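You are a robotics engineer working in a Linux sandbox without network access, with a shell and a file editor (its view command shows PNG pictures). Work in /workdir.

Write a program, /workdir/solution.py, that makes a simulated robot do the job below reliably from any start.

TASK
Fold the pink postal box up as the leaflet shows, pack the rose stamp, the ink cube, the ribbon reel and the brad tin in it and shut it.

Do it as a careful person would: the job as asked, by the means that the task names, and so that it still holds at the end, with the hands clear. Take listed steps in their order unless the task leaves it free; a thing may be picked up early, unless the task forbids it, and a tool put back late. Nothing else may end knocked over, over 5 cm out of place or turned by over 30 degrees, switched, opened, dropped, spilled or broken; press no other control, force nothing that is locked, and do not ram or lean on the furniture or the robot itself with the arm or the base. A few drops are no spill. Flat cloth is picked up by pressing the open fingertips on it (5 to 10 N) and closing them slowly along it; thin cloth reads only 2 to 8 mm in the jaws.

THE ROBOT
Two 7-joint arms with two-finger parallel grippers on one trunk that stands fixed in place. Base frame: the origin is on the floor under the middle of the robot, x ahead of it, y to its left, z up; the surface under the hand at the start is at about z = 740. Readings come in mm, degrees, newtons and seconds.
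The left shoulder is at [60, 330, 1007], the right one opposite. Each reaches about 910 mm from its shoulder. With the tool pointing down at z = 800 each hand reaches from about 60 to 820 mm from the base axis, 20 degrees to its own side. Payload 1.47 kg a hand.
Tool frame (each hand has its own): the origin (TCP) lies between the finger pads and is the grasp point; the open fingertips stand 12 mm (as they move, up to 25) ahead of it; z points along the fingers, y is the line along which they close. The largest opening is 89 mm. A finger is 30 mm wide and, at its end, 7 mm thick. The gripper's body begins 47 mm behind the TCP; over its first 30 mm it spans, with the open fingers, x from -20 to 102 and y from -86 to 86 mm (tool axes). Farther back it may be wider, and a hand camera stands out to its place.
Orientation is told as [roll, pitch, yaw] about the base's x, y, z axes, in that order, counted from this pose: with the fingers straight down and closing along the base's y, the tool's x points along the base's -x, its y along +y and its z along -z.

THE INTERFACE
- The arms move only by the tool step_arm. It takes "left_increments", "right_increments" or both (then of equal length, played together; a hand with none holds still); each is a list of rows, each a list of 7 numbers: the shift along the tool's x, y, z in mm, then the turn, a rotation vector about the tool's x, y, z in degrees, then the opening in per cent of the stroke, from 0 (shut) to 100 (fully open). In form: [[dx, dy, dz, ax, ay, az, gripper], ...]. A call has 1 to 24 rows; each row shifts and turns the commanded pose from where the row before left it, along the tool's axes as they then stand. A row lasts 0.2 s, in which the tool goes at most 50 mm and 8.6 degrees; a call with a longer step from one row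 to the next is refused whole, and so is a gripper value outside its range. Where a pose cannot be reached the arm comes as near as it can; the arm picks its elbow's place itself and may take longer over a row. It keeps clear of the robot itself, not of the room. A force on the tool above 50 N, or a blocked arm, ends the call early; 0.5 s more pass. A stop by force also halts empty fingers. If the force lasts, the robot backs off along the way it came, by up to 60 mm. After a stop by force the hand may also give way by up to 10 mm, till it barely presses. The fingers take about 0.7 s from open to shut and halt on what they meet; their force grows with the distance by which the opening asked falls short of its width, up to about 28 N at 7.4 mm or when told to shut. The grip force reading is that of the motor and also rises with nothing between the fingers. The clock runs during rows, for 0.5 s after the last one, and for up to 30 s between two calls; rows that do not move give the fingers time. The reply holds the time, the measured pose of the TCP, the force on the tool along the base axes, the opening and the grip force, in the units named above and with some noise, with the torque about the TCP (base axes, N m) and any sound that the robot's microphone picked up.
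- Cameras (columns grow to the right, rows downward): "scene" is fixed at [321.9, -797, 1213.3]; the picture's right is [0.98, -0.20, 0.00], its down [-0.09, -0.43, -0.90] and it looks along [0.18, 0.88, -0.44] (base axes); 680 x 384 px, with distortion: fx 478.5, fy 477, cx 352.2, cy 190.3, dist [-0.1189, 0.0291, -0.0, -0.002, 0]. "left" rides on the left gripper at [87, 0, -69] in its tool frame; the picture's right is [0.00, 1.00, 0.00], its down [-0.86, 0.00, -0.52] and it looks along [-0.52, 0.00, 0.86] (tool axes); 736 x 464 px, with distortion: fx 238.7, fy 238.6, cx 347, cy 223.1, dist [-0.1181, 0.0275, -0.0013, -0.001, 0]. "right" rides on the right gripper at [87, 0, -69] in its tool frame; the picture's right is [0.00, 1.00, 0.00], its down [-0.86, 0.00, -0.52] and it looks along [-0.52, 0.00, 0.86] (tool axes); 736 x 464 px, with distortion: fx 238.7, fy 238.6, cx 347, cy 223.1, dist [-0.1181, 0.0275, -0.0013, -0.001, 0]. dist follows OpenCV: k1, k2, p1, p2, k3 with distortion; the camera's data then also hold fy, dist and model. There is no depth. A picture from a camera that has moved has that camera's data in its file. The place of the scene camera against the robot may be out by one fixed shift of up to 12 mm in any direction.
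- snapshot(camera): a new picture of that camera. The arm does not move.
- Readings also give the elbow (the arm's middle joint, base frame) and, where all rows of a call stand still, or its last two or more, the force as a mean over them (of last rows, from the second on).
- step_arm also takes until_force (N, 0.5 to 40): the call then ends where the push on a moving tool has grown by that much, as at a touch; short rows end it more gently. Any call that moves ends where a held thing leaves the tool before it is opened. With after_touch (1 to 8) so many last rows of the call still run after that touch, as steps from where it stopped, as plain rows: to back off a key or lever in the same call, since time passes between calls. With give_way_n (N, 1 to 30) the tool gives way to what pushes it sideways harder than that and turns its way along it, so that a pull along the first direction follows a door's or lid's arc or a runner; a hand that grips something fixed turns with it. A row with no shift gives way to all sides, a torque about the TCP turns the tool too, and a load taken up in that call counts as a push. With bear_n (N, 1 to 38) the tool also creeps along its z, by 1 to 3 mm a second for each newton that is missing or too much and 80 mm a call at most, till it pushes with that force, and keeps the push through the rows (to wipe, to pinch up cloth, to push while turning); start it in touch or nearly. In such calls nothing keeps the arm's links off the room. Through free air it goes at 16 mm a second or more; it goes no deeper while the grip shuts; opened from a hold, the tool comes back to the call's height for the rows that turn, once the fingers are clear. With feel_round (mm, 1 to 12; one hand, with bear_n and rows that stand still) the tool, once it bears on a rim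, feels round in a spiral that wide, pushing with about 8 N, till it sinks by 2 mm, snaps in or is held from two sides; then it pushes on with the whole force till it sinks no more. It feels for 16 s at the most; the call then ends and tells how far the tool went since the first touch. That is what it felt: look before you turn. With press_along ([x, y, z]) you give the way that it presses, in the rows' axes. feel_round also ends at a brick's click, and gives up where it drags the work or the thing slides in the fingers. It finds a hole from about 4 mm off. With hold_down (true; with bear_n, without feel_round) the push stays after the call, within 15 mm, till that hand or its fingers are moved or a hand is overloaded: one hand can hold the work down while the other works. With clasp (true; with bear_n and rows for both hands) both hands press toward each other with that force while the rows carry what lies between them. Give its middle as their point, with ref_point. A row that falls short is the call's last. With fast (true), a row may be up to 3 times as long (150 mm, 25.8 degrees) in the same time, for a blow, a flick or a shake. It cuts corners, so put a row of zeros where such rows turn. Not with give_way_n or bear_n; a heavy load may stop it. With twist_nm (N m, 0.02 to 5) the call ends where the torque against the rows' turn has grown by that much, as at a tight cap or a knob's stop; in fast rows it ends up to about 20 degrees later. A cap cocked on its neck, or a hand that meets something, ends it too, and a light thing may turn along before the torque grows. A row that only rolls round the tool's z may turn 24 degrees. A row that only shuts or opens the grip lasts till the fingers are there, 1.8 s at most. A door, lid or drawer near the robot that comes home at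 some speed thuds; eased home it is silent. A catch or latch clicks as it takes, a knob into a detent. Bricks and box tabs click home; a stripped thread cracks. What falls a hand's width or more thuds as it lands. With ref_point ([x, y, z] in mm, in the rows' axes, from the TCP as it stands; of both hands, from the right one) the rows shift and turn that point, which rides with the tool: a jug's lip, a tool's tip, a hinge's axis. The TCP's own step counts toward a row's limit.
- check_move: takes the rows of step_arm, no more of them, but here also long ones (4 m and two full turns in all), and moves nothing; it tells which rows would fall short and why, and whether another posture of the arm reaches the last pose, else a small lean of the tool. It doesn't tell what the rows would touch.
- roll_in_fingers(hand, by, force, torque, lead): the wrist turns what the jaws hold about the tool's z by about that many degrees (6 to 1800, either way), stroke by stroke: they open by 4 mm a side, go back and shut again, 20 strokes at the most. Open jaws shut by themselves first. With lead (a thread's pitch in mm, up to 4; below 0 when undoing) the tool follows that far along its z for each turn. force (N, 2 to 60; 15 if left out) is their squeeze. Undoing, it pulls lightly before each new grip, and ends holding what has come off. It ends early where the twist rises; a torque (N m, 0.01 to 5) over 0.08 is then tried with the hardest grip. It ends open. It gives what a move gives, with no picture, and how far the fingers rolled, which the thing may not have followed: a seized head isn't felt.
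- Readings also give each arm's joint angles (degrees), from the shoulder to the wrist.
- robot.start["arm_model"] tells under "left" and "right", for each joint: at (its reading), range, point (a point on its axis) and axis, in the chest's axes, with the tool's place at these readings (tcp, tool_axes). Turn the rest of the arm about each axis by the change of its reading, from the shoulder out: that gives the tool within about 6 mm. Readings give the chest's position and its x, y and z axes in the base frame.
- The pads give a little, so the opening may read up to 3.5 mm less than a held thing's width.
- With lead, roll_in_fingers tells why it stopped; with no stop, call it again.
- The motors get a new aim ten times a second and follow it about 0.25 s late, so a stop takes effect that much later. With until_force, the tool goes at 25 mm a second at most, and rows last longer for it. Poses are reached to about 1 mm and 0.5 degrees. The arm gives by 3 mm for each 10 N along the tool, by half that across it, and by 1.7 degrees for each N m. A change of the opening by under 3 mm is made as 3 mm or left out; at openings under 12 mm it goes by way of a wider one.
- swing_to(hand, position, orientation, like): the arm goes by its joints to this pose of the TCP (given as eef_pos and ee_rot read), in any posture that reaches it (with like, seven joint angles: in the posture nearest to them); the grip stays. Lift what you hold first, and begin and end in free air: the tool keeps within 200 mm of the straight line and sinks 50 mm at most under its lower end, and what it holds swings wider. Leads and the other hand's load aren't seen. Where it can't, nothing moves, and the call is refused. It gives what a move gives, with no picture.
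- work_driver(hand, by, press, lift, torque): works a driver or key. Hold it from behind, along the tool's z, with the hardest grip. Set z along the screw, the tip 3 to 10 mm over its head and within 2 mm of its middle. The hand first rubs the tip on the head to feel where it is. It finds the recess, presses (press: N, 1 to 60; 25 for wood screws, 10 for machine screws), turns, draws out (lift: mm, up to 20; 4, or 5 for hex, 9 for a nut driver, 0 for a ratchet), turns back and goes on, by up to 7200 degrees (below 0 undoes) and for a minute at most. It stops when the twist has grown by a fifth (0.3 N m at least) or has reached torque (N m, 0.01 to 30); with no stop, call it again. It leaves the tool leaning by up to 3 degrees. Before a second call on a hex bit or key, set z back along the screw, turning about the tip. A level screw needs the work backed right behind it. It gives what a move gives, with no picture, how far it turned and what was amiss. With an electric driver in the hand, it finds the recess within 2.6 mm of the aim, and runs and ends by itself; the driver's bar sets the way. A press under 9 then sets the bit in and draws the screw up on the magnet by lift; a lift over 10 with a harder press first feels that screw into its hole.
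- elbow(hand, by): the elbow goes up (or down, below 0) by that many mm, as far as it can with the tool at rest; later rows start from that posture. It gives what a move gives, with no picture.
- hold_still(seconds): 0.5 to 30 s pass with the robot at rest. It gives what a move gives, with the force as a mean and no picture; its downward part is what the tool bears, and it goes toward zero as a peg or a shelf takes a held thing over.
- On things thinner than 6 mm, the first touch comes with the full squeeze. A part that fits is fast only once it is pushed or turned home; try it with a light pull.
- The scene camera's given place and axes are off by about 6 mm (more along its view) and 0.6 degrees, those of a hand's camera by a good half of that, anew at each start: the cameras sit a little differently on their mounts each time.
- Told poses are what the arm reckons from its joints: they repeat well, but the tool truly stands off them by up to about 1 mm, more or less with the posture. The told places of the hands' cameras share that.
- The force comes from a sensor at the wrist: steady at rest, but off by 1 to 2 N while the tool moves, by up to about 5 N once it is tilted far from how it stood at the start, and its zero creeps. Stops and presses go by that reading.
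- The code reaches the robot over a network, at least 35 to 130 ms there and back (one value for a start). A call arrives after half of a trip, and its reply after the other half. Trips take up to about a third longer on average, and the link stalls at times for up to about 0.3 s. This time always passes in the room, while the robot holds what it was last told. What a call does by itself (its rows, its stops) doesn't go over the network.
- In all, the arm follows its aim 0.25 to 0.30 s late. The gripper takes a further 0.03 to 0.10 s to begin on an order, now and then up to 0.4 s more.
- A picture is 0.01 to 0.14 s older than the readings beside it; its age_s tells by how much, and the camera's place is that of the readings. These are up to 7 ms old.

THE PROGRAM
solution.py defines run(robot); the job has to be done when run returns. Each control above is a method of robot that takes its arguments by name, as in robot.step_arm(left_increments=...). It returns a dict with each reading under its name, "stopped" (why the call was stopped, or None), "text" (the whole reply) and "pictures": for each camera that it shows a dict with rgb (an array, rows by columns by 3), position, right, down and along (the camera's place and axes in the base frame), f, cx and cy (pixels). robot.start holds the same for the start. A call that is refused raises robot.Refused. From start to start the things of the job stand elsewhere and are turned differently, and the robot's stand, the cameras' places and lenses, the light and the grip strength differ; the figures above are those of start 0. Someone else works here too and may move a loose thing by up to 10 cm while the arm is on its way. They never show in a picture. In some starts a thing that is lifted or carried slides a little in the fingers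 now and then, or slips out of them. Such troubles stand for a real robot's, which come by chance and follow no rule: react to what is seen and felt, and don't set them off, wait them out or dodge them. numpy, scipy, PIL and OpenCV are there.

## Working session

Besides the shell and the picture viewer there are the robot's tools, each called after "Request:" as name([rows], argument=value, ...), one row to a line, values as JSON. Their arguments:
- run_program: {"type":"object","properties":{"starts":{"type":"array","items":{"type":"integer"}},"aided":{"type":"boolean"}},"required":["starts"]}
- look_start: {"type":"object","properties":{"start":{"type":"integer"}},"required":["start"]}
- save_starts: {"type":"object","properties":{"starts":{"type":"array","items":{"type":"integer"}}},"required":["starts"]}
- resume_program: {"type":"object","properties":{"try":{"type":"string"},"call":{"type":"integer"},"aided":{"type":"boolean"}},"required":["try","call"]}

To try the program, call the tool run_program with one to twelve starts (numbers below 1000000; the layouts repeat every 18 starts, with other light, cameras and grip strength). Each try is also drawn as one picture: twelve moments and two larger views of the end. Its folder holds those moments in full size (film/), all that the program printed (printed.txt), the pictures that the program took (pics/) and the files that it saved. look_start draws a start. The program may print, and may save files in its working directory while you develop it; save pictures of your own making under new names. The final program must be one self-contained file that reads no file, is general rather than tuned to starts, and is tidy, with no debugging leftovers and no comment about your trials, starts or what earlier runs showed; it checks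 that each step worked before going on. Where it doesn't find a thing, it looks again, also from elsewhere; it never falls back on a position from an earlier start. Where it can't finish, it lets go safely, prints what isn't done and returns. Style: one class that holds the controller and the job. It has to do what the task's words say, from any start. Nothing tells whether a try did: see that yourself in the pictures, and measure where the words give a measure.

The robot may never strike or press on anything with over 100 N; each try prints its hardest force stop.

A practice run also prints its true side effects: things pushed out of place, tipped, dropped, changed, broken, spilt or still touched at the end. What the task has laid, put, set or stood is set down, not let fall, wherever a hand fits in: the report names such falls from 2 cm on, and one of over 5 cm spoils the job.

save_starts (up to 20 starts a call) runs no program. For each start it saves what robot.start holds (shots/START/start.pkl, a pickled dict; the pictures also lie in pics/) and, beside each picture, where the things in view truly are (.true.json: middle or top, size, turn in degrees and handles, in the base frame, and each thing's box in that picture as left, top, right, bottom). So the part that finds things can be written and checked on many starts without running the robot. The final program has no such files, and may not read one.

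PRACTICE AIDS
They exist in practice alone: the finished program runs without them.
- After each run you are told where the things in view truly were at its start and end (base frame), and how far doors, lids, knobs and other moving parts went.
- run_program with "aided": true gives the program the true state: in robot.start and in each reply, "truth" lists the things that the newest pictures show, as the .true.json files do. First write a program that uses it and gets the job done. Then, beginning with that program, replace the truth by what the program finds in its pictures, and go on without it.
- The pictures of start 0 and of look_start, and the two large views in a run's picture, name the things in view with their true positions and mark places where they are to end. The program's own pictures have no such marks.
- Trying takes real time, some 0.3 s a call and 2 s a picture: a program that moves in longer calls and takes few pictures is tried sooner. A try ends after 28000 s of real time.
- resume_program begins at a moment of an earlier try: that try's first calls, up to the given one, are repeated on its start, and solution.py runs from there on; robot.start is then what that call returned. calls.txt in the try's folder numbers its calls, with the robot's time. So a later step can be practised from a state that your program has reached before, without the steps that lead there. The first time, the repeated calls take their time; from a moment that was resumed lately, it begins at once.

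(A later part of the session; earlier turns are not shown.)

```bash
cd /workdir && cat src/e_setup.py
```

```text
    # ------------------------------------------------------------------ surveying

    def view_from(self, *viewpoints):
        """Takes pictures with both hands, the right one mirroring the left one's poses."""
        views = []
        for x, y, z, yaw in viewpoints:
            self.travel({hand: Pose(vec(x, y * SIGN[hand], TABLE + z), tool(yaw * SIGN[hand]), 0)
                         for hand in HANDS})
            views += [self.snap(hand) for hand in HANDS]
        return views

    def survey(self):
        """Finds the blank, the four things, the table's edge and what else stands about."""
        views = []
        for viewpoints in (SURVEY, WIDER_SURVEY):
            views += self.view_from(*viewpoints)
            place = self.find_blank(views[:2] + views[8:])
            if self.find_things(views) and place is not None:
                break
        else:
            return False
        reverse = abs(wrap(place[2])) > 90
        self.mirror = -1 if reverse else 1
        self.front_hand, self.back_hand = HANDS[::self.mirror]
        self.set_place((*place[:2], wrap(place[2] + 180 * reverse)))
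        if self.fit(views, mounts=True, reaches=(14, 10, 6, 4, 3, 2, 2)) < 500:
            return False
        self.find_things(views)
        self.map_table(views)
        return True

    def find_things(self, views):
        """Updates the places of the things that aren't packed. Returns whether all are seen."""
        found = {name: self.spot(name, views) for name in THINGS if not self.packed(name)}
        self.things.update({name: place for name, place in found.items() if place is not None})
        return all(place is not None for place in found.values())

    def recheck(self, *unsure):
        """Looks at the box and the loose things from above, and from elsewhere if need be."""
        views = self.view_from(*SURVEY[1:3])
        if not self.find_things(views):
            views += self.view_from(SURVEY[3], *WIDER_SURVEY)
            self.find_things(views)
        self.track(views, unsure)

    # ------------------------------------------------------------------ making room

    def room_distance(self, points, place, parts=len(WORK_ROOM)):
        """How far base-frame points lie outside the room that the box takes at `place`."""
        x, y, _ = ((np.c_[points[:, :2] - place[:2], points[:, 0]] @ turn(Z, place[2]))
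                   * (1, self.mirror, 1)).T
        x0, x1, y0, y1 = WORK_ROOM[:parts].T[..., None]
        return np.hypot(np.clip(x, x0, x1) - x, np.clip(y, y0, y1) - y).min(0)

    def in_the_way(self, place, parts=len(WORK_ROOM)):
        return [name for name, spot in self.things.items() if not self.packed(name)
                and self.room_distance(spot[None], place, parts)[0] < THINGS[name].radius + 3]

    def choose_place(self):
        """Where both hands reach all round the box, on the table and clear of other things."""
        def cost(place):
            ideal = (((place - (428, 10 * self.mirror, 2 * self.mirror)) / (22, 40, 6)) ** 2).sum()
            overhang = self.table_edge + 8 - place[0] + 81.5 * np.abs(cos_sin(place[2])).sum()
            crowding = (self.room_distance(clutter, place) < 12).sum()
            return ideal + max(overhang, 0) + min(crowding, 30) + 1.5 * len(self.in_the_way(place))

        clutter = self.clutter[self.clutter[:, 0] < 720]
        places = np.array(list(product(range(395, 480, 10), range(-140, 141, 20), (-8, -4, 0, 4, 8))))
        best = min(places * 1.0, key=cost)
        return self.place if cost(self.place) < cost(best) + .7 else best

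    def free_spot(self, name, places):
        """The nearest spot on the table where a thing is out of the box's way at all `places`."""
        spots = self.table_grid(0, 12, (560, 0), (200, 380)).reshape(-1, 3)
        others = [spot[:2] for other, spot in self.things.items() if other != name]
        room = np.min([self.room_distance(spots, place) for place in places], 0) - 10
        gaps = np.min([room, cKDTree(others).query(spots[:, :2])[0] - 30,
                       spots[:, 0] - self.table_edge - 20,
                       cKDTree(np.r_[self.clutter[:, :2], [(0, 0)]]).query(spots[:, :2])[0] - 20], 0)
        away = np.linalg.norm(spots[:, :2] - self.things[name][:2], axis=1)
        score = np.minimum(gaps, THINGS[name].radius + 15) - away / 40 - (spots[:, 0] - 640).clip(0) / 5
        return self.to_box(spots[score.argmax()])

    def make_room(self, place):
        """Moves aside the things that the box would meet on its way to `place` or need room there."""
        places = np.linspace(self.place, place, 12)
        names = self.in_the_way(place) + [name for stage in places for name in self.in_the_way(stage, 4)]
        for name in dict.fromkeys(names):
            self.carry(name, self.free_spot(name, places))

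    def draw(self, hand, point, axes, goal):
        """Slides the box to a new place with a hand that pinches it at this point."""
        path = []
        for stage in np.linspace(self.place, goal, 8)[1:]:
            self.set_place(stage)
            path.append(self.at(point, axes))
        self.go(hand, *path, step=20)

    def place_blank(self):
        """Draws the blank by its near wall to where it can be worked on."""
        self.let_go()
        goal = self.choose_place()
        self.make_room(goal)
        if goal is not self.place:
            hand, axes = self.back_hand, tool(-90)
            self.park(self.front_hand)
            self.travel({hand: self.at((-81.5, -20, 75), axes, 36)})
            self.look()
            self.lower(hand, self.at((-81.5, -20, 24), axes, 36))
            if not 1.5 < self.grip(hand, 0) < 6:
                raise RuntimeError('the near wall is not between the fingers')
            self.draw(hand, (-81.5, -20, 23), axes, goal)
            self.grip(hand, 30)
        self.recheck()
        self.placed = np.linalg.norm((self.place - goal) * (1, .5, 3)) < 25
        if self.placed:
            self.make_room(self.place)
        return self.placed

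    # ------------------------------------------------------------------ carrying things

    def plan_carry(self, name, target):
        """Chooses a hand and its poses for taking a thing up and setting it down at `target`."""
        def grasp(point, yaw, lean, gap):
            axes, (c, s) = tool(yaw) @ turn(Y, lean), cos_sin(abs(lean))
            middle = point + Z * max(11, 3 + 7 * c + 15 * s)
            return Pose(middle - axes[:, 2] * (tip_lead(thing.width) - 7), axes, thing.width + gap)

        def options(point, yaws, lean, gap, enough):
            poses = [grasp(point, yaw, lean, gap) for yaw in yaws]
            rated = [(min(self.clearance(pose, tops), enough) * 10 / enough, pose) for pose in poses]
            return {hand: [(score, bearings(hand, pose.axes)[0], pose) for score, pose in rated
                           if self.reaches(hand, pose) and self.reaches(hand, self.above(pose, 70))]
                    for hand in HANDS}

        thing, (x, y, yaw), tops = THINGS[name], self.things[name], self.obstacles(name)
        source = vec(x, y, TABLE + 3 * self.packed(name, 30))
        period = 15 if thing.round else 90 if thing.length == thing.width else 180
        plans = []
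        for lean in (0, 12, -12, 24, -24, 36, -36):
            takes = options(source, yaw + np.arange(0, 360, period), lean, 20, 10)
            puts = options(self.to_base(target), self.place[2] + np.arange(0, 360, 15), lean, 8, 3.5)
            for hand in HANDS:
                present = bearings(hand, self.told[hand].axes)[0]
                effort = .15 * abs(lean) + np.linalg.norm(self.told[hand].position - source) / 200
                plans += [(take[0] + put[0] - effort - (abs(take[1] - put[1]) + abs(take[1] - present)) / 100,
                           hand, take[2], put[2]) for take, put in product(takes[hand], puts[hand])]
        if not plans:
            raise RuntimeError(f'the {name} is out of reach')
        return max(plans, key=lambda plan: plan[0])[1:]

    @staticmethod
    def above(pose, height):
        return pose._replace(position=pose.position + Z * height)

    def sight(self, hand, name, middle, floor=0, reach=150):
        """Looks for a thing near a spot from where the hand is and, as glare or the fingers
        may hide it, then from higher up and to the sides."""
        start = self.told[hand]
        for shift in (0, 0, 0), (-70, 0, 90), (0, 90 * SIGN[hand], 90):
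            if any(shift):
                self.travel({hand: start._replace(position=start.position + shift)})
            seen = self.spot(name, [self.snap(hand)], 1.5, floor, middle=middle[:2], reach=(reach, reach))
            if seen is not None:
                self.things[name] = seen
                return True
        return False

    def aim_at(self, name, target):
        """Brings a hand over a thing and looks, till the thing is seen right under it."""
        hand, take, put = self.plan_carry(name, target)
        for _ in range(4):
            self.park(HANDS[hand == 'left'])
            self.travel({hand: self.above(take, 55)})
            if not self.sight(hand, name, self.things[name], 3 * self.packed(name, 30)):
                break
            before = (hand, take)
            hand, take, put = self.plan_carry(name, target)
            if (hand == before[0] and np.linalg.norm(take.position - before[1].position) < 15
                    and abs(take.axes - before[1].axes).max() < .3):
                return hand, take, put
        raise RuntimeError(f'the {name} is not where it was')

    def carry(self, name, target):
        """Takes a thing up and sets it down at a point of the box frame."""
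        self.let_go()
        hand, take, put = self.aim_at(name, target)
        width = THINGS[name].width
        self.travel({hand: self.above(take, 55)})
        self.go(hand, self.above(take, 26))
        self.lower(hand, take)
        if abs(self.grip(hand, width - 10) - width + 1.5) > 5:
            raise RuntimeError(f'the {name} is not between the fingers')
        take, put = (pose._replace(gap=width - 10) for pose in (take, put))
        self.carrying, self.way_back = name, (hand, take)
        x, y, _ = self.to_box(take.position)
        self.go(hand, self.above(take, 30), step=20)
        if y < -90 and target[1] > -90:
            self.travel({hand: take._replace(position=self.to_base((max(x, 190), -50, 100)))})
        self.set_down(hand, put)
        self.things[name] = vec(*self.to_base(target)[:2], self.things[name][2]
                                + bearings(hand, put.axes)[0] - bearings(hand, take.axes)[0])
        return hand

    def set_down(self, hand, pose):
        """Lowers the carried thing till it stands, and lets go of it."""
        width = THINGS[self.carrying].width
        self.travel({hand: self.above(pose, 65)})
        if self.pose(hand).gap < width - 7:
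            raise RuntimeError(f'the {self.carrying} has slipped')
        self.go(hand, self.above(pose, 14), step=20)
        self.go(hand, self.above(pose, -3), step=2, until_force=2.5)
        self.carrying = None
        self.grip(hand, width + 8)
        self.go(hand, self.above(self.told[hand], 30), self.above(self.told[hand], 70), step=20)

    def packed(self, name, slack=0):
        """Whether a thing lies in the box, clear of where the wings and the flap go."""
        if name not in self.things or self.tray_place is None:
            return False
        thing, place = THINGS[name], self.things[name]
        x, y, _ = self.to_box(vec(*place[:2], TABLE))
        c, s = np.abs(cos_sin(place[2] - self.place[2]))
        across, along = ((thing.radius,) * 2 if thing.round else
                         (vec(c, s) * thing.length + vec(s, c) * thing.width) / 2)
        return abs(x) + across < 73 + slack and -80 - slack < y - along and y + along < 64 + slack

    def pack(self, name):
        """Sets a thing down in the box, as near its berth as the others allow."""
        if not self.packed(name):
            radius = THINGS[name].radius
            spots = np.array(list(product(np.linspace(radius - 68, 68 - radius, 21),
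                                          np.linspace(radius - 66, 58 - radius, 21), [3])))
            cost = np.linalg.norm(spots[:, :2] - THINGS[name].berth, axis=1)
            for other, place in self.things.items():
                if other != name:
                    gaps = np.linalg.norm(self.to_base(spots)[:, :2] - place[:2], axis=1)
                    cost += 30 * (radius + THINGS[other].radius + 4 - gaps).clip(0)
            self.look_inside(self.carry(name, spots[cost.argmin()]))
        return self.packed(name)

    def look_inside(self, hand):
        """Sees where the things that should be in the box lie."""
        yaw = bearings(hand, self.told[hand].axes)[0]
        self.travel({hand: Pose(self.to_base((0, 0, 160)), tool(yaw), STROKE)})
        views = [self.snap(hand)]
        for name in [name for name in THINGS if self.packed(name, 30)]:
            seen = self.spot(name, views, 1.5, 3, middle=self.place[:2], reach=(110, 110))
            if seen is not None:
                self.things[name] = seen
            elif not self.sight(hand, name, self.place, 3, 110):
                del self.things[name]
                raise RuntimeError(f'the {name} is not seen in the box')
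```

```bash
cd /workdir && cat src/f_fold.py
```

```text
    # ------------------------------------------------------------------ holding the box

    def hold_floor(self, hand, spot):
        """Presses the box's floor to the table with fingertips that lean out of the way."""
        if self.holding == (hand, spot) and self.force(hand)[2] > 20:
            return
        self.let_go()
        axes = tool(180, (0, 35 * np.sign(spot[1])))
        self.travel({hand: self.at((*spot, 75), axes)})
        self.look()
        self.go(hand, self.at((*spot, 75), axes), self.at((*spot, 14), axes))
        self.holding = (hand, spot)
        self.go(hand, self.at((*spot, -4), axes), step=4, until_force=3)
        for force in (28, 32):
            self.go(hand, self.bearing(hand, Z * force), step=5)
        if self.force(hand)[2] < 22 or not 0 < self.tip(hand)[2] < 11:
            raise RuntimeError("the fingertips don't bear on the box's floor")

    def hold_front(self, place):
        """Takes the front wall between the fingers, draws the tray to `place` and holds it down."""
        hand, axes = self.front_hand, tool(180)
        if self.holding != (hand, 'front'):
            self.let_go()
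            self.travel({hand: self.at((0, 78.3, 75), axes, 32)})
            self.look()
            self.go(hand, self.at((0, 78.3, 60), axes, 32))
            self.lower(hand, self.at((0, 78.3, 22), axes, 32))
            self.holding = (hand, 'front')
            if not 7 < self.grip(hand, 0) < 14:
                raise RuntimeError('the front wall is not between the fingers')
        if np.linalg.norm((self.place - place) * (1, 1, 3)) > 15:
            self.draw(hand, (0, 78.3, 22), axes, place)
        self.go(hand, self.loaded(hand, self.at((0, 78.3, 22), axes), Z * 10))

    def let_go(self):
        """Takes the hand that holds the box off it."""
        if self.holding:
            (hand, spot), self.holding = self.holding, None
            if spot == 'front':
                self.go(hand, self.bearing(hand, np.zeros(3)))
                self.grip(hand, 32)
            self.withdraw(hand, 100)

    # ------------------------------------------------------------------ folding the tray

    def finger_back(self, crease, out, axes):
        """For a shut upright hand: a function that gives the pose with its back so far out
        from a crease and its tip so high."""
        offset = np.round(-out @ axes) * 7
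        return lambda far, high: self.at(crease + out * far + Z * high, axes, 0, offset)

    def lift_edge(self, hand, crease, out, width, axes, push, stiffness, top):
        """Raises a flat panel: the back of a finger slides over the table against its cut
        edge, presses on that and swings about the crease. Returns the table's height."""
        def arc(angle):
            c, s = cos_sin(angle)
            bending = min(190, stiffness * angle) / width
            force = (out * c + Z * s) * push + (out * s - Z * c) * bending
            pose = self.shifted(hand, (out * (c - 1) + Z * s) * width)
            return self.loaded(hand, pose, force - self.force(hand))

        finger, holder = self.finger_back(crease, out, axes), self.holding[0]
        self.go(hand, finger(width + 3.5, 75), finger(width + 3.5, 27))
        self.lower(hand, finger(width + 3.5, 3.5))
        self.settle(hand)
        for probe in (0, -1.2, -2.4, -3.6):
            self.go(hand, *[finger(width + 3.5, probe)] * 2)
            if self.force(hand)[2] > 1.5:
                break
        level = self.tip(hand)[2]
        for _ in range(10):
            felt = self.force(hand) @ out
            if felt > push - 1 or self.tip(hand)[2] > level + 2:
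                break
            self.move({hand: [self.bearing(hand, out * min(felt + 4, push + 1) + Z * 3.5)] * 2,
                       holder: [self.bearing(holder, Z * 31 - out * .45 * felt)]})
        self.go(hand, *map(arc, sweep(0, top, 7)))
        self.move({hand: [finger(width + 8, width * cos_sin(top)[1] - 4), finger(width + 8, 7)],
                   holder: [self.bearing(holder, Z * 31)]})
        return level

    def fold_side(self, side):
        """Folds a side wall so far over that it springs back to upright."""
        def on_wall(angle, pushing=True):
            c, s = cos_sin(angle)
            if angle <= 90:
                pose = finger(51 * c + 1.5 * s, max(low, 51 * s - np.interp(angle, [30, 60], [6.5, 9])))
                force = out * np.interp(angle, [30, 50, 90], [9, 6, 4])
            else:
                radius = np.interp(angle, [90, 110], [42, 38])
                pose = finger(radius * c + 1.5 * s, 1.5 + radius * s - 1.5 * c)
                force = (out * s - Z * c) * np.interp(angle, [90, 130, 164], [5, 8, 16])
            return self.loaded(hand, pose, force * pushing)

        out = X * SIGN[side]
        facing_front = side == 'near' and self.to_box(np.zeros(3))[1] < -20
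        end = SIGN['front' if facing_front else 'back']
        hand, holder = (self.front_hand, self.back_hand)[::end]
        axes = tool(end * (180 + 90 * SIGN[side]))
        if not self.holding:
            self.park(hand)
        self.hold_floor(holder, (-30 * SIGN[side], -25 * end))
        self.travel({hand: self.at(145 * out + (0, 35 * end, 75), axes)})
        self.look(side)
        low = 5
        if self.angles[side] < 20:
            low = .7 + self.lift_edge(hand, 81.5 * out + 35 * end * Y, out, 51, axes, 13, 11, 34)
        finger = self.finger_back(81.5 * out + 48 * end * Y, out, axes)
        self.go(hand, finger(58, self.tip(hand)[2]), finger(57, low + 2), finger(51, low + 2),
                *map(on_wall, (12, 19, 26, 34, 42, 52)))
        if self.angles[side] < 50 and self.force(hand) @ out < 1.5:
            self.go(hand, finger(30, 65))
            return False
        self.go(hand, *map(on_wall, (64, 77, 90, *sweep(90, 164, 12))))
        self.wait(5)
        self.go(hand, *(on_wall(angle, False) for angle in (140, 122, 105, 98, 92, 86, 80, 70)),
                finger(24, 75))
        self.angles.update({side: 89, f'{side} back ear': -24, f'{side} front ear': -24})
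        self.look(side, f'{side} back ear', f'{side} front ear')
        return self.angles[side] > 82

    def fold_ear(self, side, end):
        """Sweeps an ear far in, so that it springs back to square with its wall."""
        def on_ear(angle, height):
            c, s = cos_sin(angle)
            outside = 1.5 + 15 * abs(c) + 12 * abs(s)
            return finger(85 - 36 * s + outside * c, 78.3 + 36 * c + outside * s, height)

        def finger(x, y, z):
            return self.at((x * SIGN[side], y * SIGN[end], z), axes)

        name, axes = f'{side} {end} ear', tool(180, (0, 10 * SIGN[end]))
        hand, holder = (self.front_hand, self.back_hand)[::SIGN[end]]
        self.hold_floor(holder, (-30, 25) if end == 'back' else (0, -40))
        start = min(self.angles[name], 0) - 15
        self.travel({hand: on_ear(start, 75)})
        self.go(hand, on_ear(start, 55))
        self.lower(hand, on_ear(start, 27), 6)
        self.go(hand, *(on_ear(angle, np.interp(angle, [0, 60], [27, 19]))
                        for angle in sweep(start, 158, 16)))
        self.wait(4)
        path = [on_ear(angle, 19) for angle in sweep(158, 65, 24)]
        if end == 'front':
            path += [finger(120, 118, 32), *(finger(x, 60, 38) for x in (122, 106, 99, 95, 95, 99, 103, 112))]
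        self.go(hand, *path, self.above(path[-1], 75 - self.to_box(path[-1].position)[2] + 24))
        self.angles[name] = 90
        self.look(name)
        return 80 < self.angles[name] < 105

    def roll_front(self):
        """Raises the front wall, rolls the inner wall over the ears and clicks its tabs home."""
        def raising(angle):
            (c, s), radius = cos_sin(angle), np.interp(angle, [18, 41, 70], [63, 65, 68])
            return self.loaded(hand, finger(radius * c, 1.5 + radius * s), (Y * s - Z * c) * 3.5)

        def jaws(inner, height, gap):
            return self.at((30, inner + gap / 2, height), tool(180, (15, 0)), gap)

        def rolling(angle, radius, outer=None):
            c, s = cos_sin(angle)
            inner, height = 80 - radius * s + 1.5 * c, 63 + radius * c + 1.5 * s
            return jaws(inner + 7, height, 0) if outer is None else jaws(inner, height, outer - inner)

        def astride(outer, height, gap, lean):
            return self.at((30, outer, height), tool(180, (15, lean)), gap, -Y * gap / 2)

        def on_rim(height, force=0):
            return self.loaded(helper, self.at((-58, 77, height), tool(-90, (0, -20))), Z * force)

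        def press_rim(force):
            if abs(self.force(helper)[2] - force) > 3:
                self.go(helper, *[self.bearing(helper, Z * force)] * 2)

        hand, helper = self.front_hand, self.back_hand
        self.hold_floor(helper, (0, -40))
        finger = self.finger_back(vec(30, 81.5, 0), Y, tool(180))
        self.travel({hand: finger(115, 75)})
        self.look('front', 'rim', 'inner')
        if self.angles['front'] < 30:
            if self.angles['inner'] < 20:
                self.lift_edge(hand, vec(30, 139.4, 0), Y, 51.7, tool(180), 10, 4, 76)
            self.go(hand, *(finger(y - 81.5, z) for y, z in
                            [(199, 7), (192, 6), (183, 8), (176, 13), (167, 17), (154, 18), (143, 20)]))
            if self.force(hand)[1] < 2:
                self.go(hand, finger(90, 25), finger(115, 75))
                return False
            self.go(hand, *map(raising, (25, 33, 42, 55, 68, 81)), jaws(77, 76, 0), jaws(62, 76, 0))
            self.go(hand, rolling(75, 38))
            self.go(hand, *(jaws(50.7, 74.3, gap) for gap in (9, 18, 27, 36, 48)))
        else:
            self.travel({hand: astride(128, 90, STROKE, 0)})
            self.lower(hand, astride(128, 36, STROKE, 0))
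            self.go(hand, astride(104, 42, STROKE, 10), astride(86, 50, STROKE, 18), step=8)
            self.go(hand, *(astride(86, 50, gap, 20) for gap in (70, 55, 42, 42)))
        self.angles.update(front=50, rim=30, inner=76)
        for stage in ((95, 33, 98), (115, 33, 93), (135, 34, 86), (155, 35, 84)):
            self.go(hand, rolling(*stage), step=6)
            if self.force(hand)[2] > 22:
                raise RuntimeError('the inner wall jams')
        self.go(hand, jaws(67, 28, 16), step=3)
        self.let_go()
        self.go(helper, self.at((-58, -40, 90), tool(-110, (0, -30))),
                self.at((-58, 40, 85), tool(-90, (0, -20))), on_rim(70), on_rim(62))
        self.settle(helper)
        self.sounds = ''
        self.move({helper: [on_rim(58, 8)] * 2, hand: [jaws(66.7, 27, 16)] * 2})
        for gap in (9, 10, 9, 11, 8, 10):
            self.move({helper: [on_rim(56, 18)] * 3, hand: [jaws(68.7, 25, 14)] * 3})
            self.move({helper: [on_rim(54, 26)] * 3, hand: [jaws(82.7 - gap, 23, gap)] * 3})
            for force, height in ((36, 22), (41, 18), (43, 15)):
                if 'click' not in self.sounds:
                    press_rim(force)
                    self.go(hand, *[jaws(82.7 - gap, height, gap)] * 2)
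            if 'click' in self.sounds:
                break
        else:
            self.go(helper, on_rim(60), self.at((-58, 0, 110), tool(-90, (0, -20))))
            self.grip(hand, STROKE)
            raise RuntimeError("the inner wall's tabs don't click home")
        self.go(hand, *[jaws(69, 20, 18)] * 2)
        press_rim(36)
        self.wait(4)
        self.go(helper, on_rim(60), self.at((-58, 0, 110), tool(-90, (0, -20))))
        self.travel({helper: self.at((0, -130, 170), tool(-135))})
        self.go(hand, *[jaws(62, 20, 32)] * 2, jaws(62, 90, 32))
        self.angles.update(front=90, rim=90, inner=90)
        self.look('front')
        if self.angles['front'] < 75:
            return False
        self.angles.update(dict.fromkeys(self.loose, 90))
        self.loose, self.tray_place = [], self.place
        return True

    # ------------------------------------------------------------------ folding the lid

    def raise_back(self):
        """Tips the tray to get a finger under the lid, and swings lid and back wall upright."""
        def tipped(angle):
            tilt = turn(X, -angle)
            return self.at(83 * Y + tilt @ (0, -4.7, 22), tilt @ tool(180))

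        def under_lid(angle, radius=220):
            _, along, inward = lid_frame(angle)
            clear = 1.5 + 7 * abs(cos_sin(angle - 45)[0])
            return self.at(along * radius - inward * clear + (0, -81.5, 1.5), axes)

        hand, axes = self.back_hand, tool(-180, (0, -45))
        self.hold_front(self.tray_place)
        self.travel({hand: self.at((0, -365, 70), axes)})
        self.look('back')
        self.go(self.front_hand, *map(tipped, (0, 3, 6, 9, 12, 14)))
        self.go(hand, self.at((0, -360, 19), axes), self.at((0, -302, 19), axes), step=20)
        self.go(self.front_hand, *map(tipped, (10, 6, 3, 0)))
        self.hold_front(self.place)
        self.go(hand, *map(under_lid, sweep(8, 98, 10)))
        self.wait(3)
        self.go(hand, *map(under_lid, sweep(98, 30, 12)), under_lid(26, 290))
        self.angles['back'] = 35
        self.look_at_lid('lid')
        return self.angles['back'] > 25

    def look_at_lid(self, *unsure):
        """Looks from where the edges of the wings and the flap show against the table."""
        self.travel({self.back_hand: self.at((0, -235, 235), tool(-90))})
        self.look('back', *unsure)

    def fold_wing(self, side):
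        """Pinches a wing and rolls it so far that it springs back to square with the lid."""
        def on_wing(angle, gap, distance=120):
            c, s = cos_sin(angle)
            out = X * SIGN[side] * c + inward * s
            point = crease + X * SIGN[side] * 77 + along * distance + out * 43
            return self.at(point, tool_along(out * SIGN[side], -along), gap)

        hand, name, (x, y, yaw) = self.back_hand, f'{side} wing', self.tray_place
        if side == 'near':
            x, yaw = min(x + 30, 450), 10 * self.mirror
        self.hold_front((x, y, yaw))
        crease, along, inward = lid_frame(self.angles['back'], self.angles['lid'])
        start = self.angles[name]
        self.travel({hand: on_wing(start, 50, 230)})
        self.go(hand, on_wing(start, 50), step=30)
        self.grip(hand, 0)
        most = 154 if start < 90 else 28
        self.go(hand, *(on_wing(angle, 0) for angle in sweep(start, most, 8)))
        self.wait(6)
        self.go(hand, *(on_wing(angle, 0) for angle in sweep(most, 90, 8)))
        self.grip(hand, 36)
        self.go(hand, on_wing(90, 36, 235))
        self.angles.update({name: 88, 'flap': -20})
        self.look_at_lid(name, 'flap')
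        return 83 < self.angles[name] < 96

    def fold_flap(self):
        """Pinches the flap and folds it. It is left a little open, to lock when tucked in."""
        def on_flap(opening, angle, gap, radius=10):
            crease, along, inward = lid_frame(opening, self.angles['lid'])
            c, s = cos_sin(angle)
            out = along * c + inward * s
            return self.at(crease + along * 152.9 + out * radius, tool_along(X, -out), gap)

        hand, rest, start = self.back_hand, self.angles['back'], self.angles['flap']
        self.hold_front(self.tray_place)
        facing = max(start, -10)
        self.travel({hand: on_flap(rest, facing, 62, 80)})
        self.go(hand, on_flap(rest, facing, 62), step=30)
        self.grip(hand, 0)
        self.go(hand, *(on_flap(*stage, 0) for stage in np.linspace((rest, facing), (18, 115), 17)))
        self.wait(4)
        self.go(hand, *(on_flap(*stage, 0) for stage in np.linspace((18, 115), (rest, 67), 8)[1:]))
        self.grip(hand, 28)
        self.go(hand, on_flap(rest, 67, 28, 80))
        self.angles.update(back=rest - 3, flap=65)
        self.look_at_lid('flap')
        return 55 < self.angles['flap'] < 78

    def shut(self):
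        """Swings the lid over against a backstop, tucks the flap in and presses the lid home."""
        def front_tip(point, lean):
            return self.at(point, tool(180, (0, lean)), 0, (0, 7, 0))

        def on_lid(angle, distance, lean, gap=0):
            crease, along, inward = lid_frame(min(angle, 89), max(angle - 89, 0))
            axes = tool(-180, (0, -lean))
            corners = [-Y * (gap / 2 + 7), -Y * (gap / 2 if gap else -7)]
            offset = max(corners, key=lambda corner: axes @ corner @ inward)
            return self.at(crease + along * distance - inward * 1.5, axes, gap, offset)

        def astride(angle):
            crease, along, inward = lid_frame(89, angle - 89)
            upper = crease + along * np.interp(angle, [115, 155], [62, 66]) - inward * 1.5
            span = upper - (0, -83.5 - np.interp(angle, [115, 155], [14, 0]), 38)
            gap, lean = np.linalg.norm(span), np.degrees(np.arctan2(span[2], span[1]))
            return self.at(upper, tool(-180, (0, -lean)), gap, -Y * gap / 2)

        def on_flap(angle, flap, radius=21, clear=0):
            crease, along, inward = lid_frame(89, angle - 89)
            c, s = cos_sin(flap)
            return front_tip(crease + along * 152.9 + (along * c + inward * s) * radius
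                             + (along * s - inward * c) * (1.5 + clear), 22)

        def press(paths, force):
            if self.move(paths, until_force=force):
                raise RuntimeError('the lid jams')

        front, back = self.front_hand, self.back_hand
        self.travel({front: front_tip((0, 160, 110), 50), back: on_lid(25, 260, 30)})
        self.look('back')
        low = np.clip(self.angles['back'] - 11, 14, 30)
        self.move({front: [front_tip((0, y, 40), 50) for y in (100, 88, 83.5)],
                   back: [on_lid(low, 220, 60), on_lid(low, 135, 60)]})
        self.go(back, *(on_lid(angle, np.interp(angle, [30, 60, 115], [135, 130, 62]),
                               np.interp(angle, [30, 70, 120], [60, 65, 50]))
                        for angle in sweep(low, 115, 6)))
        self.go(back, *(on_lid(118, 62, 52, gap) for gap in (18, 36, 54, 71)), astride(121))
        press({back: list(map(astride, sweep(121, 155, 4.3)))}, 10)
        self.go(front, front_tip((0, 125, 60), 50), front_tip((0, 135, 120), 30))
        self.angles.update(back=89, lid=62, flap=68)
        self.look('lid')
        reached = np.clip(self.angles['back'] + self.angles['lid'], 130, 165)
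        self.move({front: [on_flap(reached, 55, 28, 15)], back: [astride(min(reached + 1, 157))]})
        self.go(front, *(self.loaded(front, on_flap(reached, flap), Y * (flap - 60) / 8)
                         for flap in (65, 75, 85, 93, 101)))
        angles = sweep(reached, 169, 3)
        press({front: [self.loaded(front, on_flap(angle, 101), Y * 5) for angle in angles],
               back: list(map(astride, angles))}, 14)
        self.go(front, self.shifted(front, (0, 10, 6)), self.shifted(front, (0, 30, 46)))
        self.go(back, *map(astride, (172, 175, 178, 181)), until_force=12)
        self.wait(3)
        self.go(back, self.shifted(back, (0, -8, 10)), self.shifted(back, (0, -48, 70)))
        self.angles.update(back=89, lid=91, flap=88)
        self.travel({front: self.at((15, 150, 170), tool(180)), back: self.at((15, -150, 170), tool(-180))})
        self.look('lid', 'back')
        return self.angles['back'] + self.angles['lid'] > 172

    # ------------------------------------------------------------------ the job

    def back_off(self):
        """Sets down what is carried, lets go of the box and takes both hands away."""
        if self.carrying:
            hand, pose = self.way_back
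            if self.pose(hand).gap > THINGS[self.carrying].width - 7:
                self.set_down(hand, pose)
            self.carrying = None
        for hand in (self.back_hand, self.front_hand):
            if not self.holding or hand != self.holding[0]:
                self.go(hand, self.pose(hand)._replace(gap=self.told[hand].gap))
                if self.pose(hand).gap > 1:
                    self.grip(hand, min(self.pose(hand).gap + 45, STROKE))
                self.withdraw(hand, 90)
        self.let_go()
        self.park(self.front_hand)
        self.park(self.back_hand)

    def attempt(self, what, step, *arguments):
        """Does a step till its check holds. After a snag it backs off and looks first."""
        snag = None
        for _ in range(5):
            try:
                if snag:
                    self.back_off()
                    if self.things:
                        self.recheck(*self.loose)
                    if self.placed:
                        self.make_room(self.place)
                snag = None
                if step(*arguments):
                    return
            except (RuntimeError, self.robot.Refused) as error:
                snag = error
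        raise RuntimeError(f'could not {what}' + (f': {snag}' if snag else ''))

    def steps(self):
        """The job in the leaflet's order."""
        sides = ('far', 'near')
        return [('find the blank and the four things', self.survey),
                ('fold the near side wall', self.fold_side, 'near'),
                ('draw the blank within reach', self.place_blank),
                ('fold the far side wall', self.fold_side, 'far'),
                *((f'fold the {side} {end} ear', self.fold_ear, side, end)
                  for end in ('back', 'front') for side in sides),
                ('roll the front wall in', self.roll_front),
                ('fold the back wall', self.raise_back),
                *((f'fold the {side} wing', self.fold_wing, side) for side in sides),
                ('fold the flap', self.fold_flap),
                *((f'pack the {name}', self.pack, name) for name in THINGS),
                ('shut the lid', self.shut)]

    def work(self):
        steps = self.steps()
        try:
            for hand in HANDS:
                self.unwind(hand)
            while steps:
                self.attempt(*steps[0])
                del steps[0]
            print('The box is folded, packed and shut.')
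        except (RuntimeError, self.robot.Refused) as error:
            print(f'Stopped: {error}. Not done: ' + ', '.join(step[0] for step in steps) + '.')
            try:
                self.back_off()
            except (RuntimeError, self.robot.Refused) as error:
                print(f'The hands may not be clear: {error}.')


def run(robot):
    BoxPacker(robot).work()
```

```bash
cd /workdir && cat dev/build.py dev/hooks.py dev/lg.py
```

```text
"""build.py [final] [aid=1] [until=word] [tries=n] [resume=RUN_DIR:word]"""
import sys, glob, pickle, base64, zlib
src = ''.join(open(f).read() for f in sorted(glob.glob('/workdir/src/[a-z]_*.py')))
o = dict(a.split('=', 1) if '=' in a else (a, 1) for a in sys.argv[1:])
if 'final' not in o:
    c = dict(aid=int(o.get('aid', 0)), until=o.get('until'), tries=int(o.get('tries', 9)), state=None, film=o.get('film'), trip=[(t.rsplit('#')[0], int(t.rsplit('#')[1])) for t in o.get('trip', '').split(',') if t])
    if 'resume' in o:
        d, w = o['resume'].split(':'); S = pickle.load(open(f'/workdir/runs/{d}/states.pkl', 'rb')); k = [k for k in S if w in k][0]
        c.update({'from': k, 'state': base64.b64encode(zlib.compress(pickle.dumps(S[k]))).decode()}); print('resume', d, 'call', S[k][0], k)
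    src += f'\n\nCONFIG = {c!r}\n' + open('/workdir/dev/hooks.py').read()
if 'extra' in o: src += open(o['extra']).read()
open('/workdir/solution.py', 'w').write(src); compile(src, 'solution.py', 'exec')


# ================================================================== development hooks
import sys, pickle, base64, zlib, time, traceback
np.set_printoptions(suppress=True, precision=1, linewidth=250)
class Counted:
    def __init__(s, robot): s.r, s.n, s.start, s.Refused, s.truth, s.fresh = robot, 0, robot.start, robot.Refused, {}, {}; s.note(robot.start)
    def note(s, reply):
        s.fresh = {t['name'].replace('pink postal box', '').strip() or 'box': t for t in reply.get('truth', [])}; s.truth.update(s.fresh)
    def __getattr__(s, name):
        def call(**k):
            s.n += 1; reply = getattr(s.r, name)(**k); s.note(reply); return reply
        return call
class Done(BaseException): pass
class Dev(BoxPacker):
    def names(s):
        a, b = ('right', 'left')[::s.mirror]
        m = {'front': 'front wall', 'rim': 'wall top', 'inner': 'inner wall', 'back': 'back wall', 'lid': 'lid', 'flap': 'lid flap'}
        for mine, theirs in (('near', a), ('far', b)):
            m.update({mine: theirs + ' side', mine + ' wing': theirs + ' lid wing', mine + ' back ear': theirs + ' back ear', mine + ' front ear': theirs + ' front ear'})
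        return m
    def true_state(s, T):
        ang = {m: T[t]['now'] for m, t in s.names().items() if t in T}; b = T.get('box')
        return (vec(*b['centre'][:2], wrap(b['yaw'] - 180 * (s.mirror > 0))) if b else None), ang
    @staticmethod
    def short(n): return {'front': 'fw', 'rim': 'wt', 'inner': 'iw', 'back': 'bw', 'lid': 'lid', 'flap': 'fl', 'near': 'N', 'far': 'F'}.get(n) or n[0].upper() + ''.join(w[0] for w in n.split()[1:])
    def out(s, *a): print(*a, file=LOG, flush=True)
    def where(s):
        f, names = sys._getframe(2), []
        while f:
            if f.f_code.co_name not in ('move', 'go', 'take', 'attempt', 'work', 'run', 'look', 'track', '<module>', 'logged', 'check_arrival') and f.f_globals is globals(): names.append(f'{f.f_code.co_name}:{f.f_lineno}')
            f = f.f_back
        return '<'.join([names[0].split(':')[0], names[1]]) if len(names) > 1 and names[0].split(':')[0] in ('travel', 'lower', 'wait', 'grip', 'settle', 'withdraw') else ''.join(names[:1])
    def take(s, reply):
        r = BoxPacker.take(s, reply); place, ang = s.true_state(s.robot.fresh); b = s.robot.fresh.get('box'); hs = []
        for c, h in (('F', s.front_hand), ('K', s.back_hand)):
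            v = np.r_[s.tip(h), s.force(h), s.pose(h).gap]
            if abs(v - LAST.get(c, 1e9)).max() > 1.2: LAST[c] = v; hs.append(c + ','.join(f'{x:.1f}' for x in v[:3]) + (' f' + ','.join(f'{x:.0f}' for x in v[3:6]) if abs(v[3:6]).max() > 1.4 else '') + (f' g{v[6]:.0f}' if v[6] > 14 else f" g{v[6]:.1f}/{reply[h + '_finger_force']:.0f}" if v[6] > 1 else ''))
        ch = [f'{s.short(n)}{a:.0f}' for n, a in ang.items() if abs(a - LAST.get(n, 0)) > 1.4 and not LAST.update({n: a})]
        if b and abs(np.r_[place, b['tilt'] or b['centre'][2] - 741] - LAST.get('box', 1e9)).max() > 1.1: LAST['box'] = np.r_[place, b['tilt'] or b['centre'][2] - 741]; ch.append('@' + ','.join(f'{x:.0f}' for x in LAST['box']) + (f" z{b['centre'][2]:.0f}" if b['centre'][2] > 742 else ''))
        s.out(f"{s.robot.n} {s.where()}", *hs, '|', *ch, str(reply.get('heard', ''))[:40], ('STOP ' + ('touch' if 'as was asked' in r else r[8:80])) if r else '')
        print(s.robot.n, round(reply['t']), s.where(), *(np.round(reply[f'{h}_joint angles']).astype(int).tolist() for h in HANDS), file=JOINTS)
        for h in HANDS:
            q = reply[f'{h}_joint angles']
            if (abs(q[6]) > 171 or abs(q[4]) > 171 or abs(q[1]) > 112 or q[3] < 15) and LAST.get(h) != round(q[6] / 4): LAST[h] = round(q[6] / 4); s.out('   LIMIT', h, q)
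        if CONFIG['film'] and re.match(CONFIG['film'], s.where()): s.robot.snapshot(camera=s.front_hand)
        for i, (rx, k) in enumerate(CONFIG['trip']):
            if re.match(rx, s.where()):
                LAST['trip', i] = LAST.get(('trip', i), 0) + 1
                if LAST['trip', i] == k: s.sync(*HANDS); raise RuntimeError('test trip')
        return r
    def check_arrival(s, *hands):
        aims = dict(s.told)
        try: BoxPacker.check_arrival(s, *hands)
        except RuntimeError:
            for h in hands:
                s.out('   SHORT', h, s.to_box(aims[h].position), s.to_box(s.pose(h).position), s.now[f'{h}_joint angles'])
            s.out('   TEXT', ' / '.join(l for l in s.now['text'].split('\n') if not re.match(r'(t|left_[a-z_ ]*|right_[a-z_ ]*|chest [a-z]*|truth):', l))[:400]); raise
    def snap(s, hand):
        v = BoxPacker.snap(s, hand); v['n'] = s.robot.n; v['truth'] = dict(s.robot.fresh); return v
    def state(s): return {k: v for k, v in s.__dict__.items() if k not in ('robot', 'edges', 'now')}
    def track(s, views, unsure=()):
        T = {k: t for v in views for k, t in v['truth'].items()}; place, ang = s.true_state(T)
        rec = dict(pics=[(v['n'], v['hand']) for v in views], unsure=unsure, mirror=s.mirror, mounts=s.mounts, whites=s.whites, place=s.place.copy(), angles=dict(s.angles), creased=list(s.loose), true_place=place, true_angles=ang, where=s.where())
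        LOOKS.append(rec); err = ''; t0 = time.process_time()
        try: BoxPacker.track(s, views, unsure)
        except RuntimeError as e:
            err = str(e)
            if not CONFIG['aid']: s.out('  LOOK failed'); raise
        s.out(f"  LOOK {s.robot.n} cover {s.cover(views):.2f} cpu {time.process_time() - t0:.1f} err {s.place - place if place is not None else None}", ' '.join(f"{s.short(n)}{s.angles[n]:.0f}" + (f"({s.angles[n] - ang[n]:+.0f})" if n in ang else '') for n in s.loose if n in unsure or n in ang and abs(s.angles[n] - ang[n]) > 2.5), err)
        if CONFIG['aid']:
            if place is not None and (abs(s.place - place) > (2.5, 2.5, 1.5)).any(): s.set_place(place); s.out('  OVERRIDE place')
            for n, a in ang.items():
                if abs(s.angles[n] - a) > 4 and n in s.loose: s.angles[n] = a; s.out('  OVERRIDE', n)
    def spot(s, name, views, *a, **k):
        r = BoxPacker.spot(s, name, views, *a, **k); t = {k: t for v in views for k, t in v['truth'].items()}.get(name)
        s.out(f'  SPOT {s.robot.n} {name} {r}', *([t['centre'], t['yaw'], 'tilt', t['tilt']] if t else []), 'BAD' if t and (r is None or np.hypot(*(r[:2] - t['centre'][:2])) > 6) else ''); return r
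    def choose_place(s):
        r = BoxPacker.choose_place(s); s.out('  PLACE', r, 'edge', s.table_edge, 'from', s.place); return r
    def back_off(s):
        s.out('  BACKOFF'); BoxPacker.back_off(s)
    def attempt(s, what, step, *args):
        if CONFIG['until'] and CONFIG['until'] in what: raise Done
        STATES[what] = (s.robot.n, pickle.dumps(Dev.plain(s.state()))); s.out(f'== {what} call {s.robot.n}'); res = []
        def logged(*a):
            if len(res) >= CONFIG['tries']: raise Done
            try: ok = step(*a)
            except Exception as e: res.append(f'!{str(e)[:70]}'); s.out('  SNAG', e); raise
            res.append('ok' if ok else 'no'); s.out('  RESULT', res[-1]); return ok
        try: BoxPacker.attempt(s, what, logged, *args)
        finally:
            if res != ['ok']: print(what, f'[{STATES[what][0]}-{s.robot.n}]', res)
    @staticmethod
    def plain(d):
        d = dict(d); d['told'] = {h: tuple(p) for h, p in d['told'].items()}; d['way_back'] = None; return d
    def unwind(s, hand):
        if not CONFIG['state'] or STATES: BoxPacker.unwind(s, hand); s.out('  UNWIND', hand, s.now[f'{hand}_joint angles'][:3])
    def steps(s):
        steps = BoxPacker.steps(s)
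        return steps[[st[0] for st in steps].index(CONFIG['from']):] if CONFIG['state'] else steps
def run(robot):
    global LOG, LOOKS, STATES, LAST, JOINTS
    LOG, LOOKS, STATES, LAST, JOINTS = open('log.txt', 'w'), [], {}, {}, open('joints.txt', 'w', buffering=1); r = Counted(robot)
    if CONFIG['state']:
        n, st = pickle.loads(zlib.decompress(base64.b64decode(CONFIG['state']))); st = pickle.loads(st); r.start = dict(r.start, arm_model=st['arm_model']); r.n = n
    b = Dev(r)
    if CONFIG['state']: b.__dict__.update(st); b.told = {h: Pose(*p) for h, p in b.told.items()}
    try: b.work()
    except Done: pass
    except Exception: print(traceback.format_exc()[-900:])
    finally:
        pickle.dump(LOOKS, open('looks.pkl', 'wb')); pickle.dump(STATES, open('states.pkl', 'wb'))
        print('end', r.n, 'calls', round(b.now['t']), 's', ' '.join(f'{b.short(n)}{a:.0f}' for n, a in b.true_state(r.truth)[1].items() if abs(a) > .6))
"""lg.py RUN START [from [to]] [-all] [-g regex]: compact view of a log (at most 70 lines)"""
import sys, re
a = sys.argv[1:]; g = None
if '-g' in a: i = a.index('-g'); g = a[i + 1]; del a[i:i + 2]
al = '-all' in a; a = [x for x in a if x != '-all']
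for st in a[1].split(','):
    L = open(f'/workdir/runs/{int(a[0]):03d}_start{st}/log.txt').read().split('\n'); n = 0; out = []; step = ''; on = len(a) < 3
    for l in L:
        m = re.match(r'(\d+) ', l)
        if m: n = int(m[1])
        if len(a) > 2:
            if a[2].isdigit(): on = int(a[2]) <= n <= (int(a[3]) if len(a) > 3 else 1e9)
            elif l.startswith('=='): on = a[2] in l
        if not on: continue
        if g:
            if not re.search(g, l): continue
        elif not al and (re.match(r'\d+ (travel|settle)<\S+ [^|]*\| *$', l) and ' f' not in l or '  SPOT' in l and 'BAD' not in l or l.startswith('  RESULT ok') or re.match(r'\d+ \S+ \| *$', l)): continue
        out.append(re.sub(' +', ' ', l)[:170].rstrip())
    print(f'--- {st}'); print('\n'.join(out[:70])); 
    if len(out) > 70: print('...', len(out) - 70, 'more')
```

```bash
cd /workdir && python3 dev/lg.py 67 4,7,8,12,13,14,15,16 -g "click|SNAG|RESULT no|BAD|LIMIT" | cut -c1-150; python3 dev/lg.py 67 7 "far side" | cut -c1-150
```

```text
--- 4
196 press_rim:1168 F30.5,79.0,17.2 g11.2/2 K-59.1,71.4,49.9 | wt94 iw86 @419,3,-7,1 click, click STOP in row 2 (left hand): the held thing left the to
 SPOT 354 ribbon reel None [385.0, 36.0, 753.0] 156.0 tilt 0 BAD
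 SPOT 355 ribbon reel None [385.0, 36.0, 753.0] 156.0 tilt 0 BAD
--- 7
 RESULT no
233 roll_front:1209 F29.8,77.4,13.7 g11.3/1 K-59.0,71.8,50.1 f2,1,37 | wt95 iw86 bw-0 @419,1,1,1 click, click
 SPOT 398 rose stamp [384.8 -24.5 0. ] [384.0, -36.0, 753.0] -88.0 tilt 0 BAD
 SPOT 398 ribbon reel None [382.0, 30.0, 753.0] -56.0 tilt 0 BAD
 SPOT 399 ribbon reel None [382.0, 30.0, 753.0] -56.0 tilt 0 BAD
--- 8
 SPOT 19 rose stamp [574. 231. 126.] [565.0, 226.0, 750.0] -55.0 tilt 0 BAD
 SPOT 19 brad tin [ 640. -270. 0.] [637.0, -276.0, 750.0] -112.0 tilt 0 BAD
202 roll_front:1209 F31.3,76.3,18.9 f1,-1,3 g10.4/3 K-58.2,71.4,50.9 f2,1,35 | wt94 iw86 click, click
--- 12
196 roll_front:1209 F30.6,76.8,16.8 f-0,1,4 g10.9/4 K-58.8,70.8,50.1 f1,0,38 | wt94 iw86 click, click
 SPOT 354 ribbon reel None [383.0, 33.0, 753.0] 177.0 tilt 0 BAD
 SPOT 355 ribbon reel None [383.0, 33.0, 753.0] 177.0 tilt 0 BAD
--- 13
229 roll_front:1209 F30.1,77.5,18.2 f1,2,0 g10.5/3 K-59.3,71.7,51.2 f-1,-1,2 | wt94 iw86 @411,18,-3,1 click, click STOP in row 2 (left hand): the held
 SPOT 393 ribbon reel None [375.0, 50.0, 753.0] -165.0 tilt 0 BAD
 SPOT 394 ribbon reel None [375.0, 50.0, 753.0] -165.0 tilt 0 BAD
--- 14
 SPOT 19 rose stamp [619. 120. 144.] [608.0, 122.0, 750.0] -33.0 tilt 0 BAD
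 SPOT 19 ink cube [577. 54. 81.] [568.0, 57.0, 750.0] 0.0 tilt 0 BAD
 SPOT 19 brad tin [ 598. -387. 0.] [593.0, -383.0, 750.0] 88.0 tilt 0 BAD
222 press_rim:1168 F30.1,78.5,22.3 g10.1/3 K-58.9,70.6,50.7 f-0,-1,2 | wt94 iw87 @421,1,-2,1 click, click STOP in row 2 (left hand): the held thing le
 SPOT 381 ribbon reel None [388.0, 30.0, 753.0] -30.0 tilt 0 BAD
 SPOT 382 ribbon reel None [388.0, 30.0, 753.0] -30.0 tilt 0 BAD
--- 15
 SPOT 19 brad tin [ 637. -402. 0.] [643.0, -401.0, 750.0] -150.0 tilt 0 BAD
205 roll_front:1209 F31.1,78.9,20.0 g10.1/2 K-58.9,70.3,50.5 f-1,-1,2 | wt94 iw86 @421,3,-2,1 click, click STOP in row 1 (left hand): the held thing l
 SPOT 373 ribbon reel None [384.0, 36.0, 753.0] 128.0 tilt 0 BAD
 SPOT 374 ribbon reel None [384.0, 36.0, 753.0] 128.0 tilt 0 BAD
--- 16
208 roll_front:1209 F30.4,77.7,16.5 f0,3,3 g9.6/4 K-58.8,71.0,50.6 f2,-0,39 | wt94 iw86 click, click
 SPOT 366 ribbon reel None [383.0, 35.0, 753.0] 39.0 tilt 0 BAD
 SPOT 367 ribbon reel None [383.0, 35.0, 753.0] 39.0 tilt 0 BAD
--- 7
== fold the far side wall call 70
71 park:398 F174.7,136.0,269.7 K-75.9,-395.4,265.3 |
72 unwind:390 K-74.2,-396.3,265.8 |
 UNWIND right [31.0, -37.0, -33.1]
 LOOK 76 cover 0.99 cpu 0.1 err [0.6 0.7 0.1]
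77 hold_floor:1007 F-30.0,25.1,13.3 |
78 hold_floor:1009 F-30.4,24.9,5.9 | STOP touch
79 hold_floor:1011 F-30.3,25.1,4.4 f3,-5,16 |
80 hold_floor:1011 F-30.4,25.2,4.2 f2,-3,26 |
 LOOK 84 cover 0.94 cpu 0.4 err [1.4 1.1 0.3] F4(+4)
85 lift_edge:1059 K143.5,-35.7,27.3 |
86 lower<lift_edge:1060 K143.0,-35.1,3.4 |
88 lift_edge:1063 K143.1,-35.2,0.4 |
89 lift_edge:1063 K143.2,-35.1,0.1 f-0,-0,2 |
90 lift_edge:1071 F-31.1,25.2,4.3 f1,-2,29 K142.6,-35.0,0.0 f1,-1,6 |
91 lift_edge:1071 F-31.1,25.2,4.2 f-0,-0,30 K142.4,-35.0,0.0 f3,-0,5 |
92 lift_edge:1071 K140.1,-35.1,0.2 f3,-0,5 |
93 lift_edge:1071 F-31.2,25.3,4.2 f-2,1,32 K138.7,-35.1,0.0 f3,-1,6 |
95 lift_edge:1071 K137.6,-34.9,0.2 f7,0,4 |
96 lift_edge:1071 K137.3,-34.9,0.1 f10,0,4 |
97 lift_edge:1071 F-31.2,25.3,4.2 f-3,1,30 K137.0,-34.9,0.1 f12,-1,5 |
98 lift_edge:1073 F-32.2,24.9,4.2 f-6,1,31 K127.0,-36.5,26.7 f12,-1,3 | F32
99 lift_edge:1074 F-32.1,25.0,4.2 f-0,-1,30 K148.2,-35.6,8.4 | F11
100 fold_side:1105 K117.9,-48.0,30.7 | F16
101 fold_side:1108 K118.5,-48.3,65.8 |
 RESULT no
 LOOK 105 cover 0.94 cpu 0.4 err [0.9 0.3 0.4] F18(+2)
106 lift_edge:1059 K143.4,-34.7,27.7 |
107 lower<lift_edge:1060 K143.5,-34.7,3.7 |
109 lift_edge:1063 K143.4,-34.6,0.5 f2,-1,0 | F14
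110 lift_edge:1063 K143.4,-34.5,0.2 f0,-1,3 |
111 lift_edge:1071 K143.4,-34.6,0.2 f5,-0,3 |
112 lift_edge:1071 K143.4,-34.6,0.3 f9,1,3 |
113 lift_edge:1071 F-31.5,25.1,4.2 f-5,0,33 K143.3,-34.8,0.3 f12,-0,3 |
114 lift_edge:1073 K130.3,-35.0,24.9 f8,-0,2 | F45 @422,0,3,0
115 lift_edge:1074 F-31.4,25.3,4.2 f-0,-0,30 K147.6,-33.9,6.7 | F18
116 fold_side:1105 K120.2,-47.9,30.6 f4,-1,-0 | F60
117 fold_side:1110 K55.0,-47.7,21.0 f4,-3,26 | F146 Fbe-23 Ffe-23
118 wait<fold_side:1111 K51.1,-47.5,13.8 f3,-1,15 | F160 Fbe-75 Ffe-75
119 fold_side:1112 F-31.6,25.3,4.2 f0,-1,29 K112.7,-47.7,74.6 | F92 Fbe-40 Ffe-40
 LOOK 121 cover 0.94 cpu 1.0 err [ 0.4 -1. 0.3] F92(+0) Fbe-25(+15) Ffe-24(+16)
```

```bash
cd /workdir && python3 dev/build.py aid=0 tries=5 && tail -3 solution.py | cut -c1-100
```

```text
    finally:
        pickle.dump(LOOKS, open('looks.pkl', 'wb')); pickle.dump(STATES, open('states.pkl', 'wb'))
        print('end', r.n, 'calls', round(b.now['t']), 's', ' '.join(f'{b.short(n)}{a:.0f}' for n, a 
```

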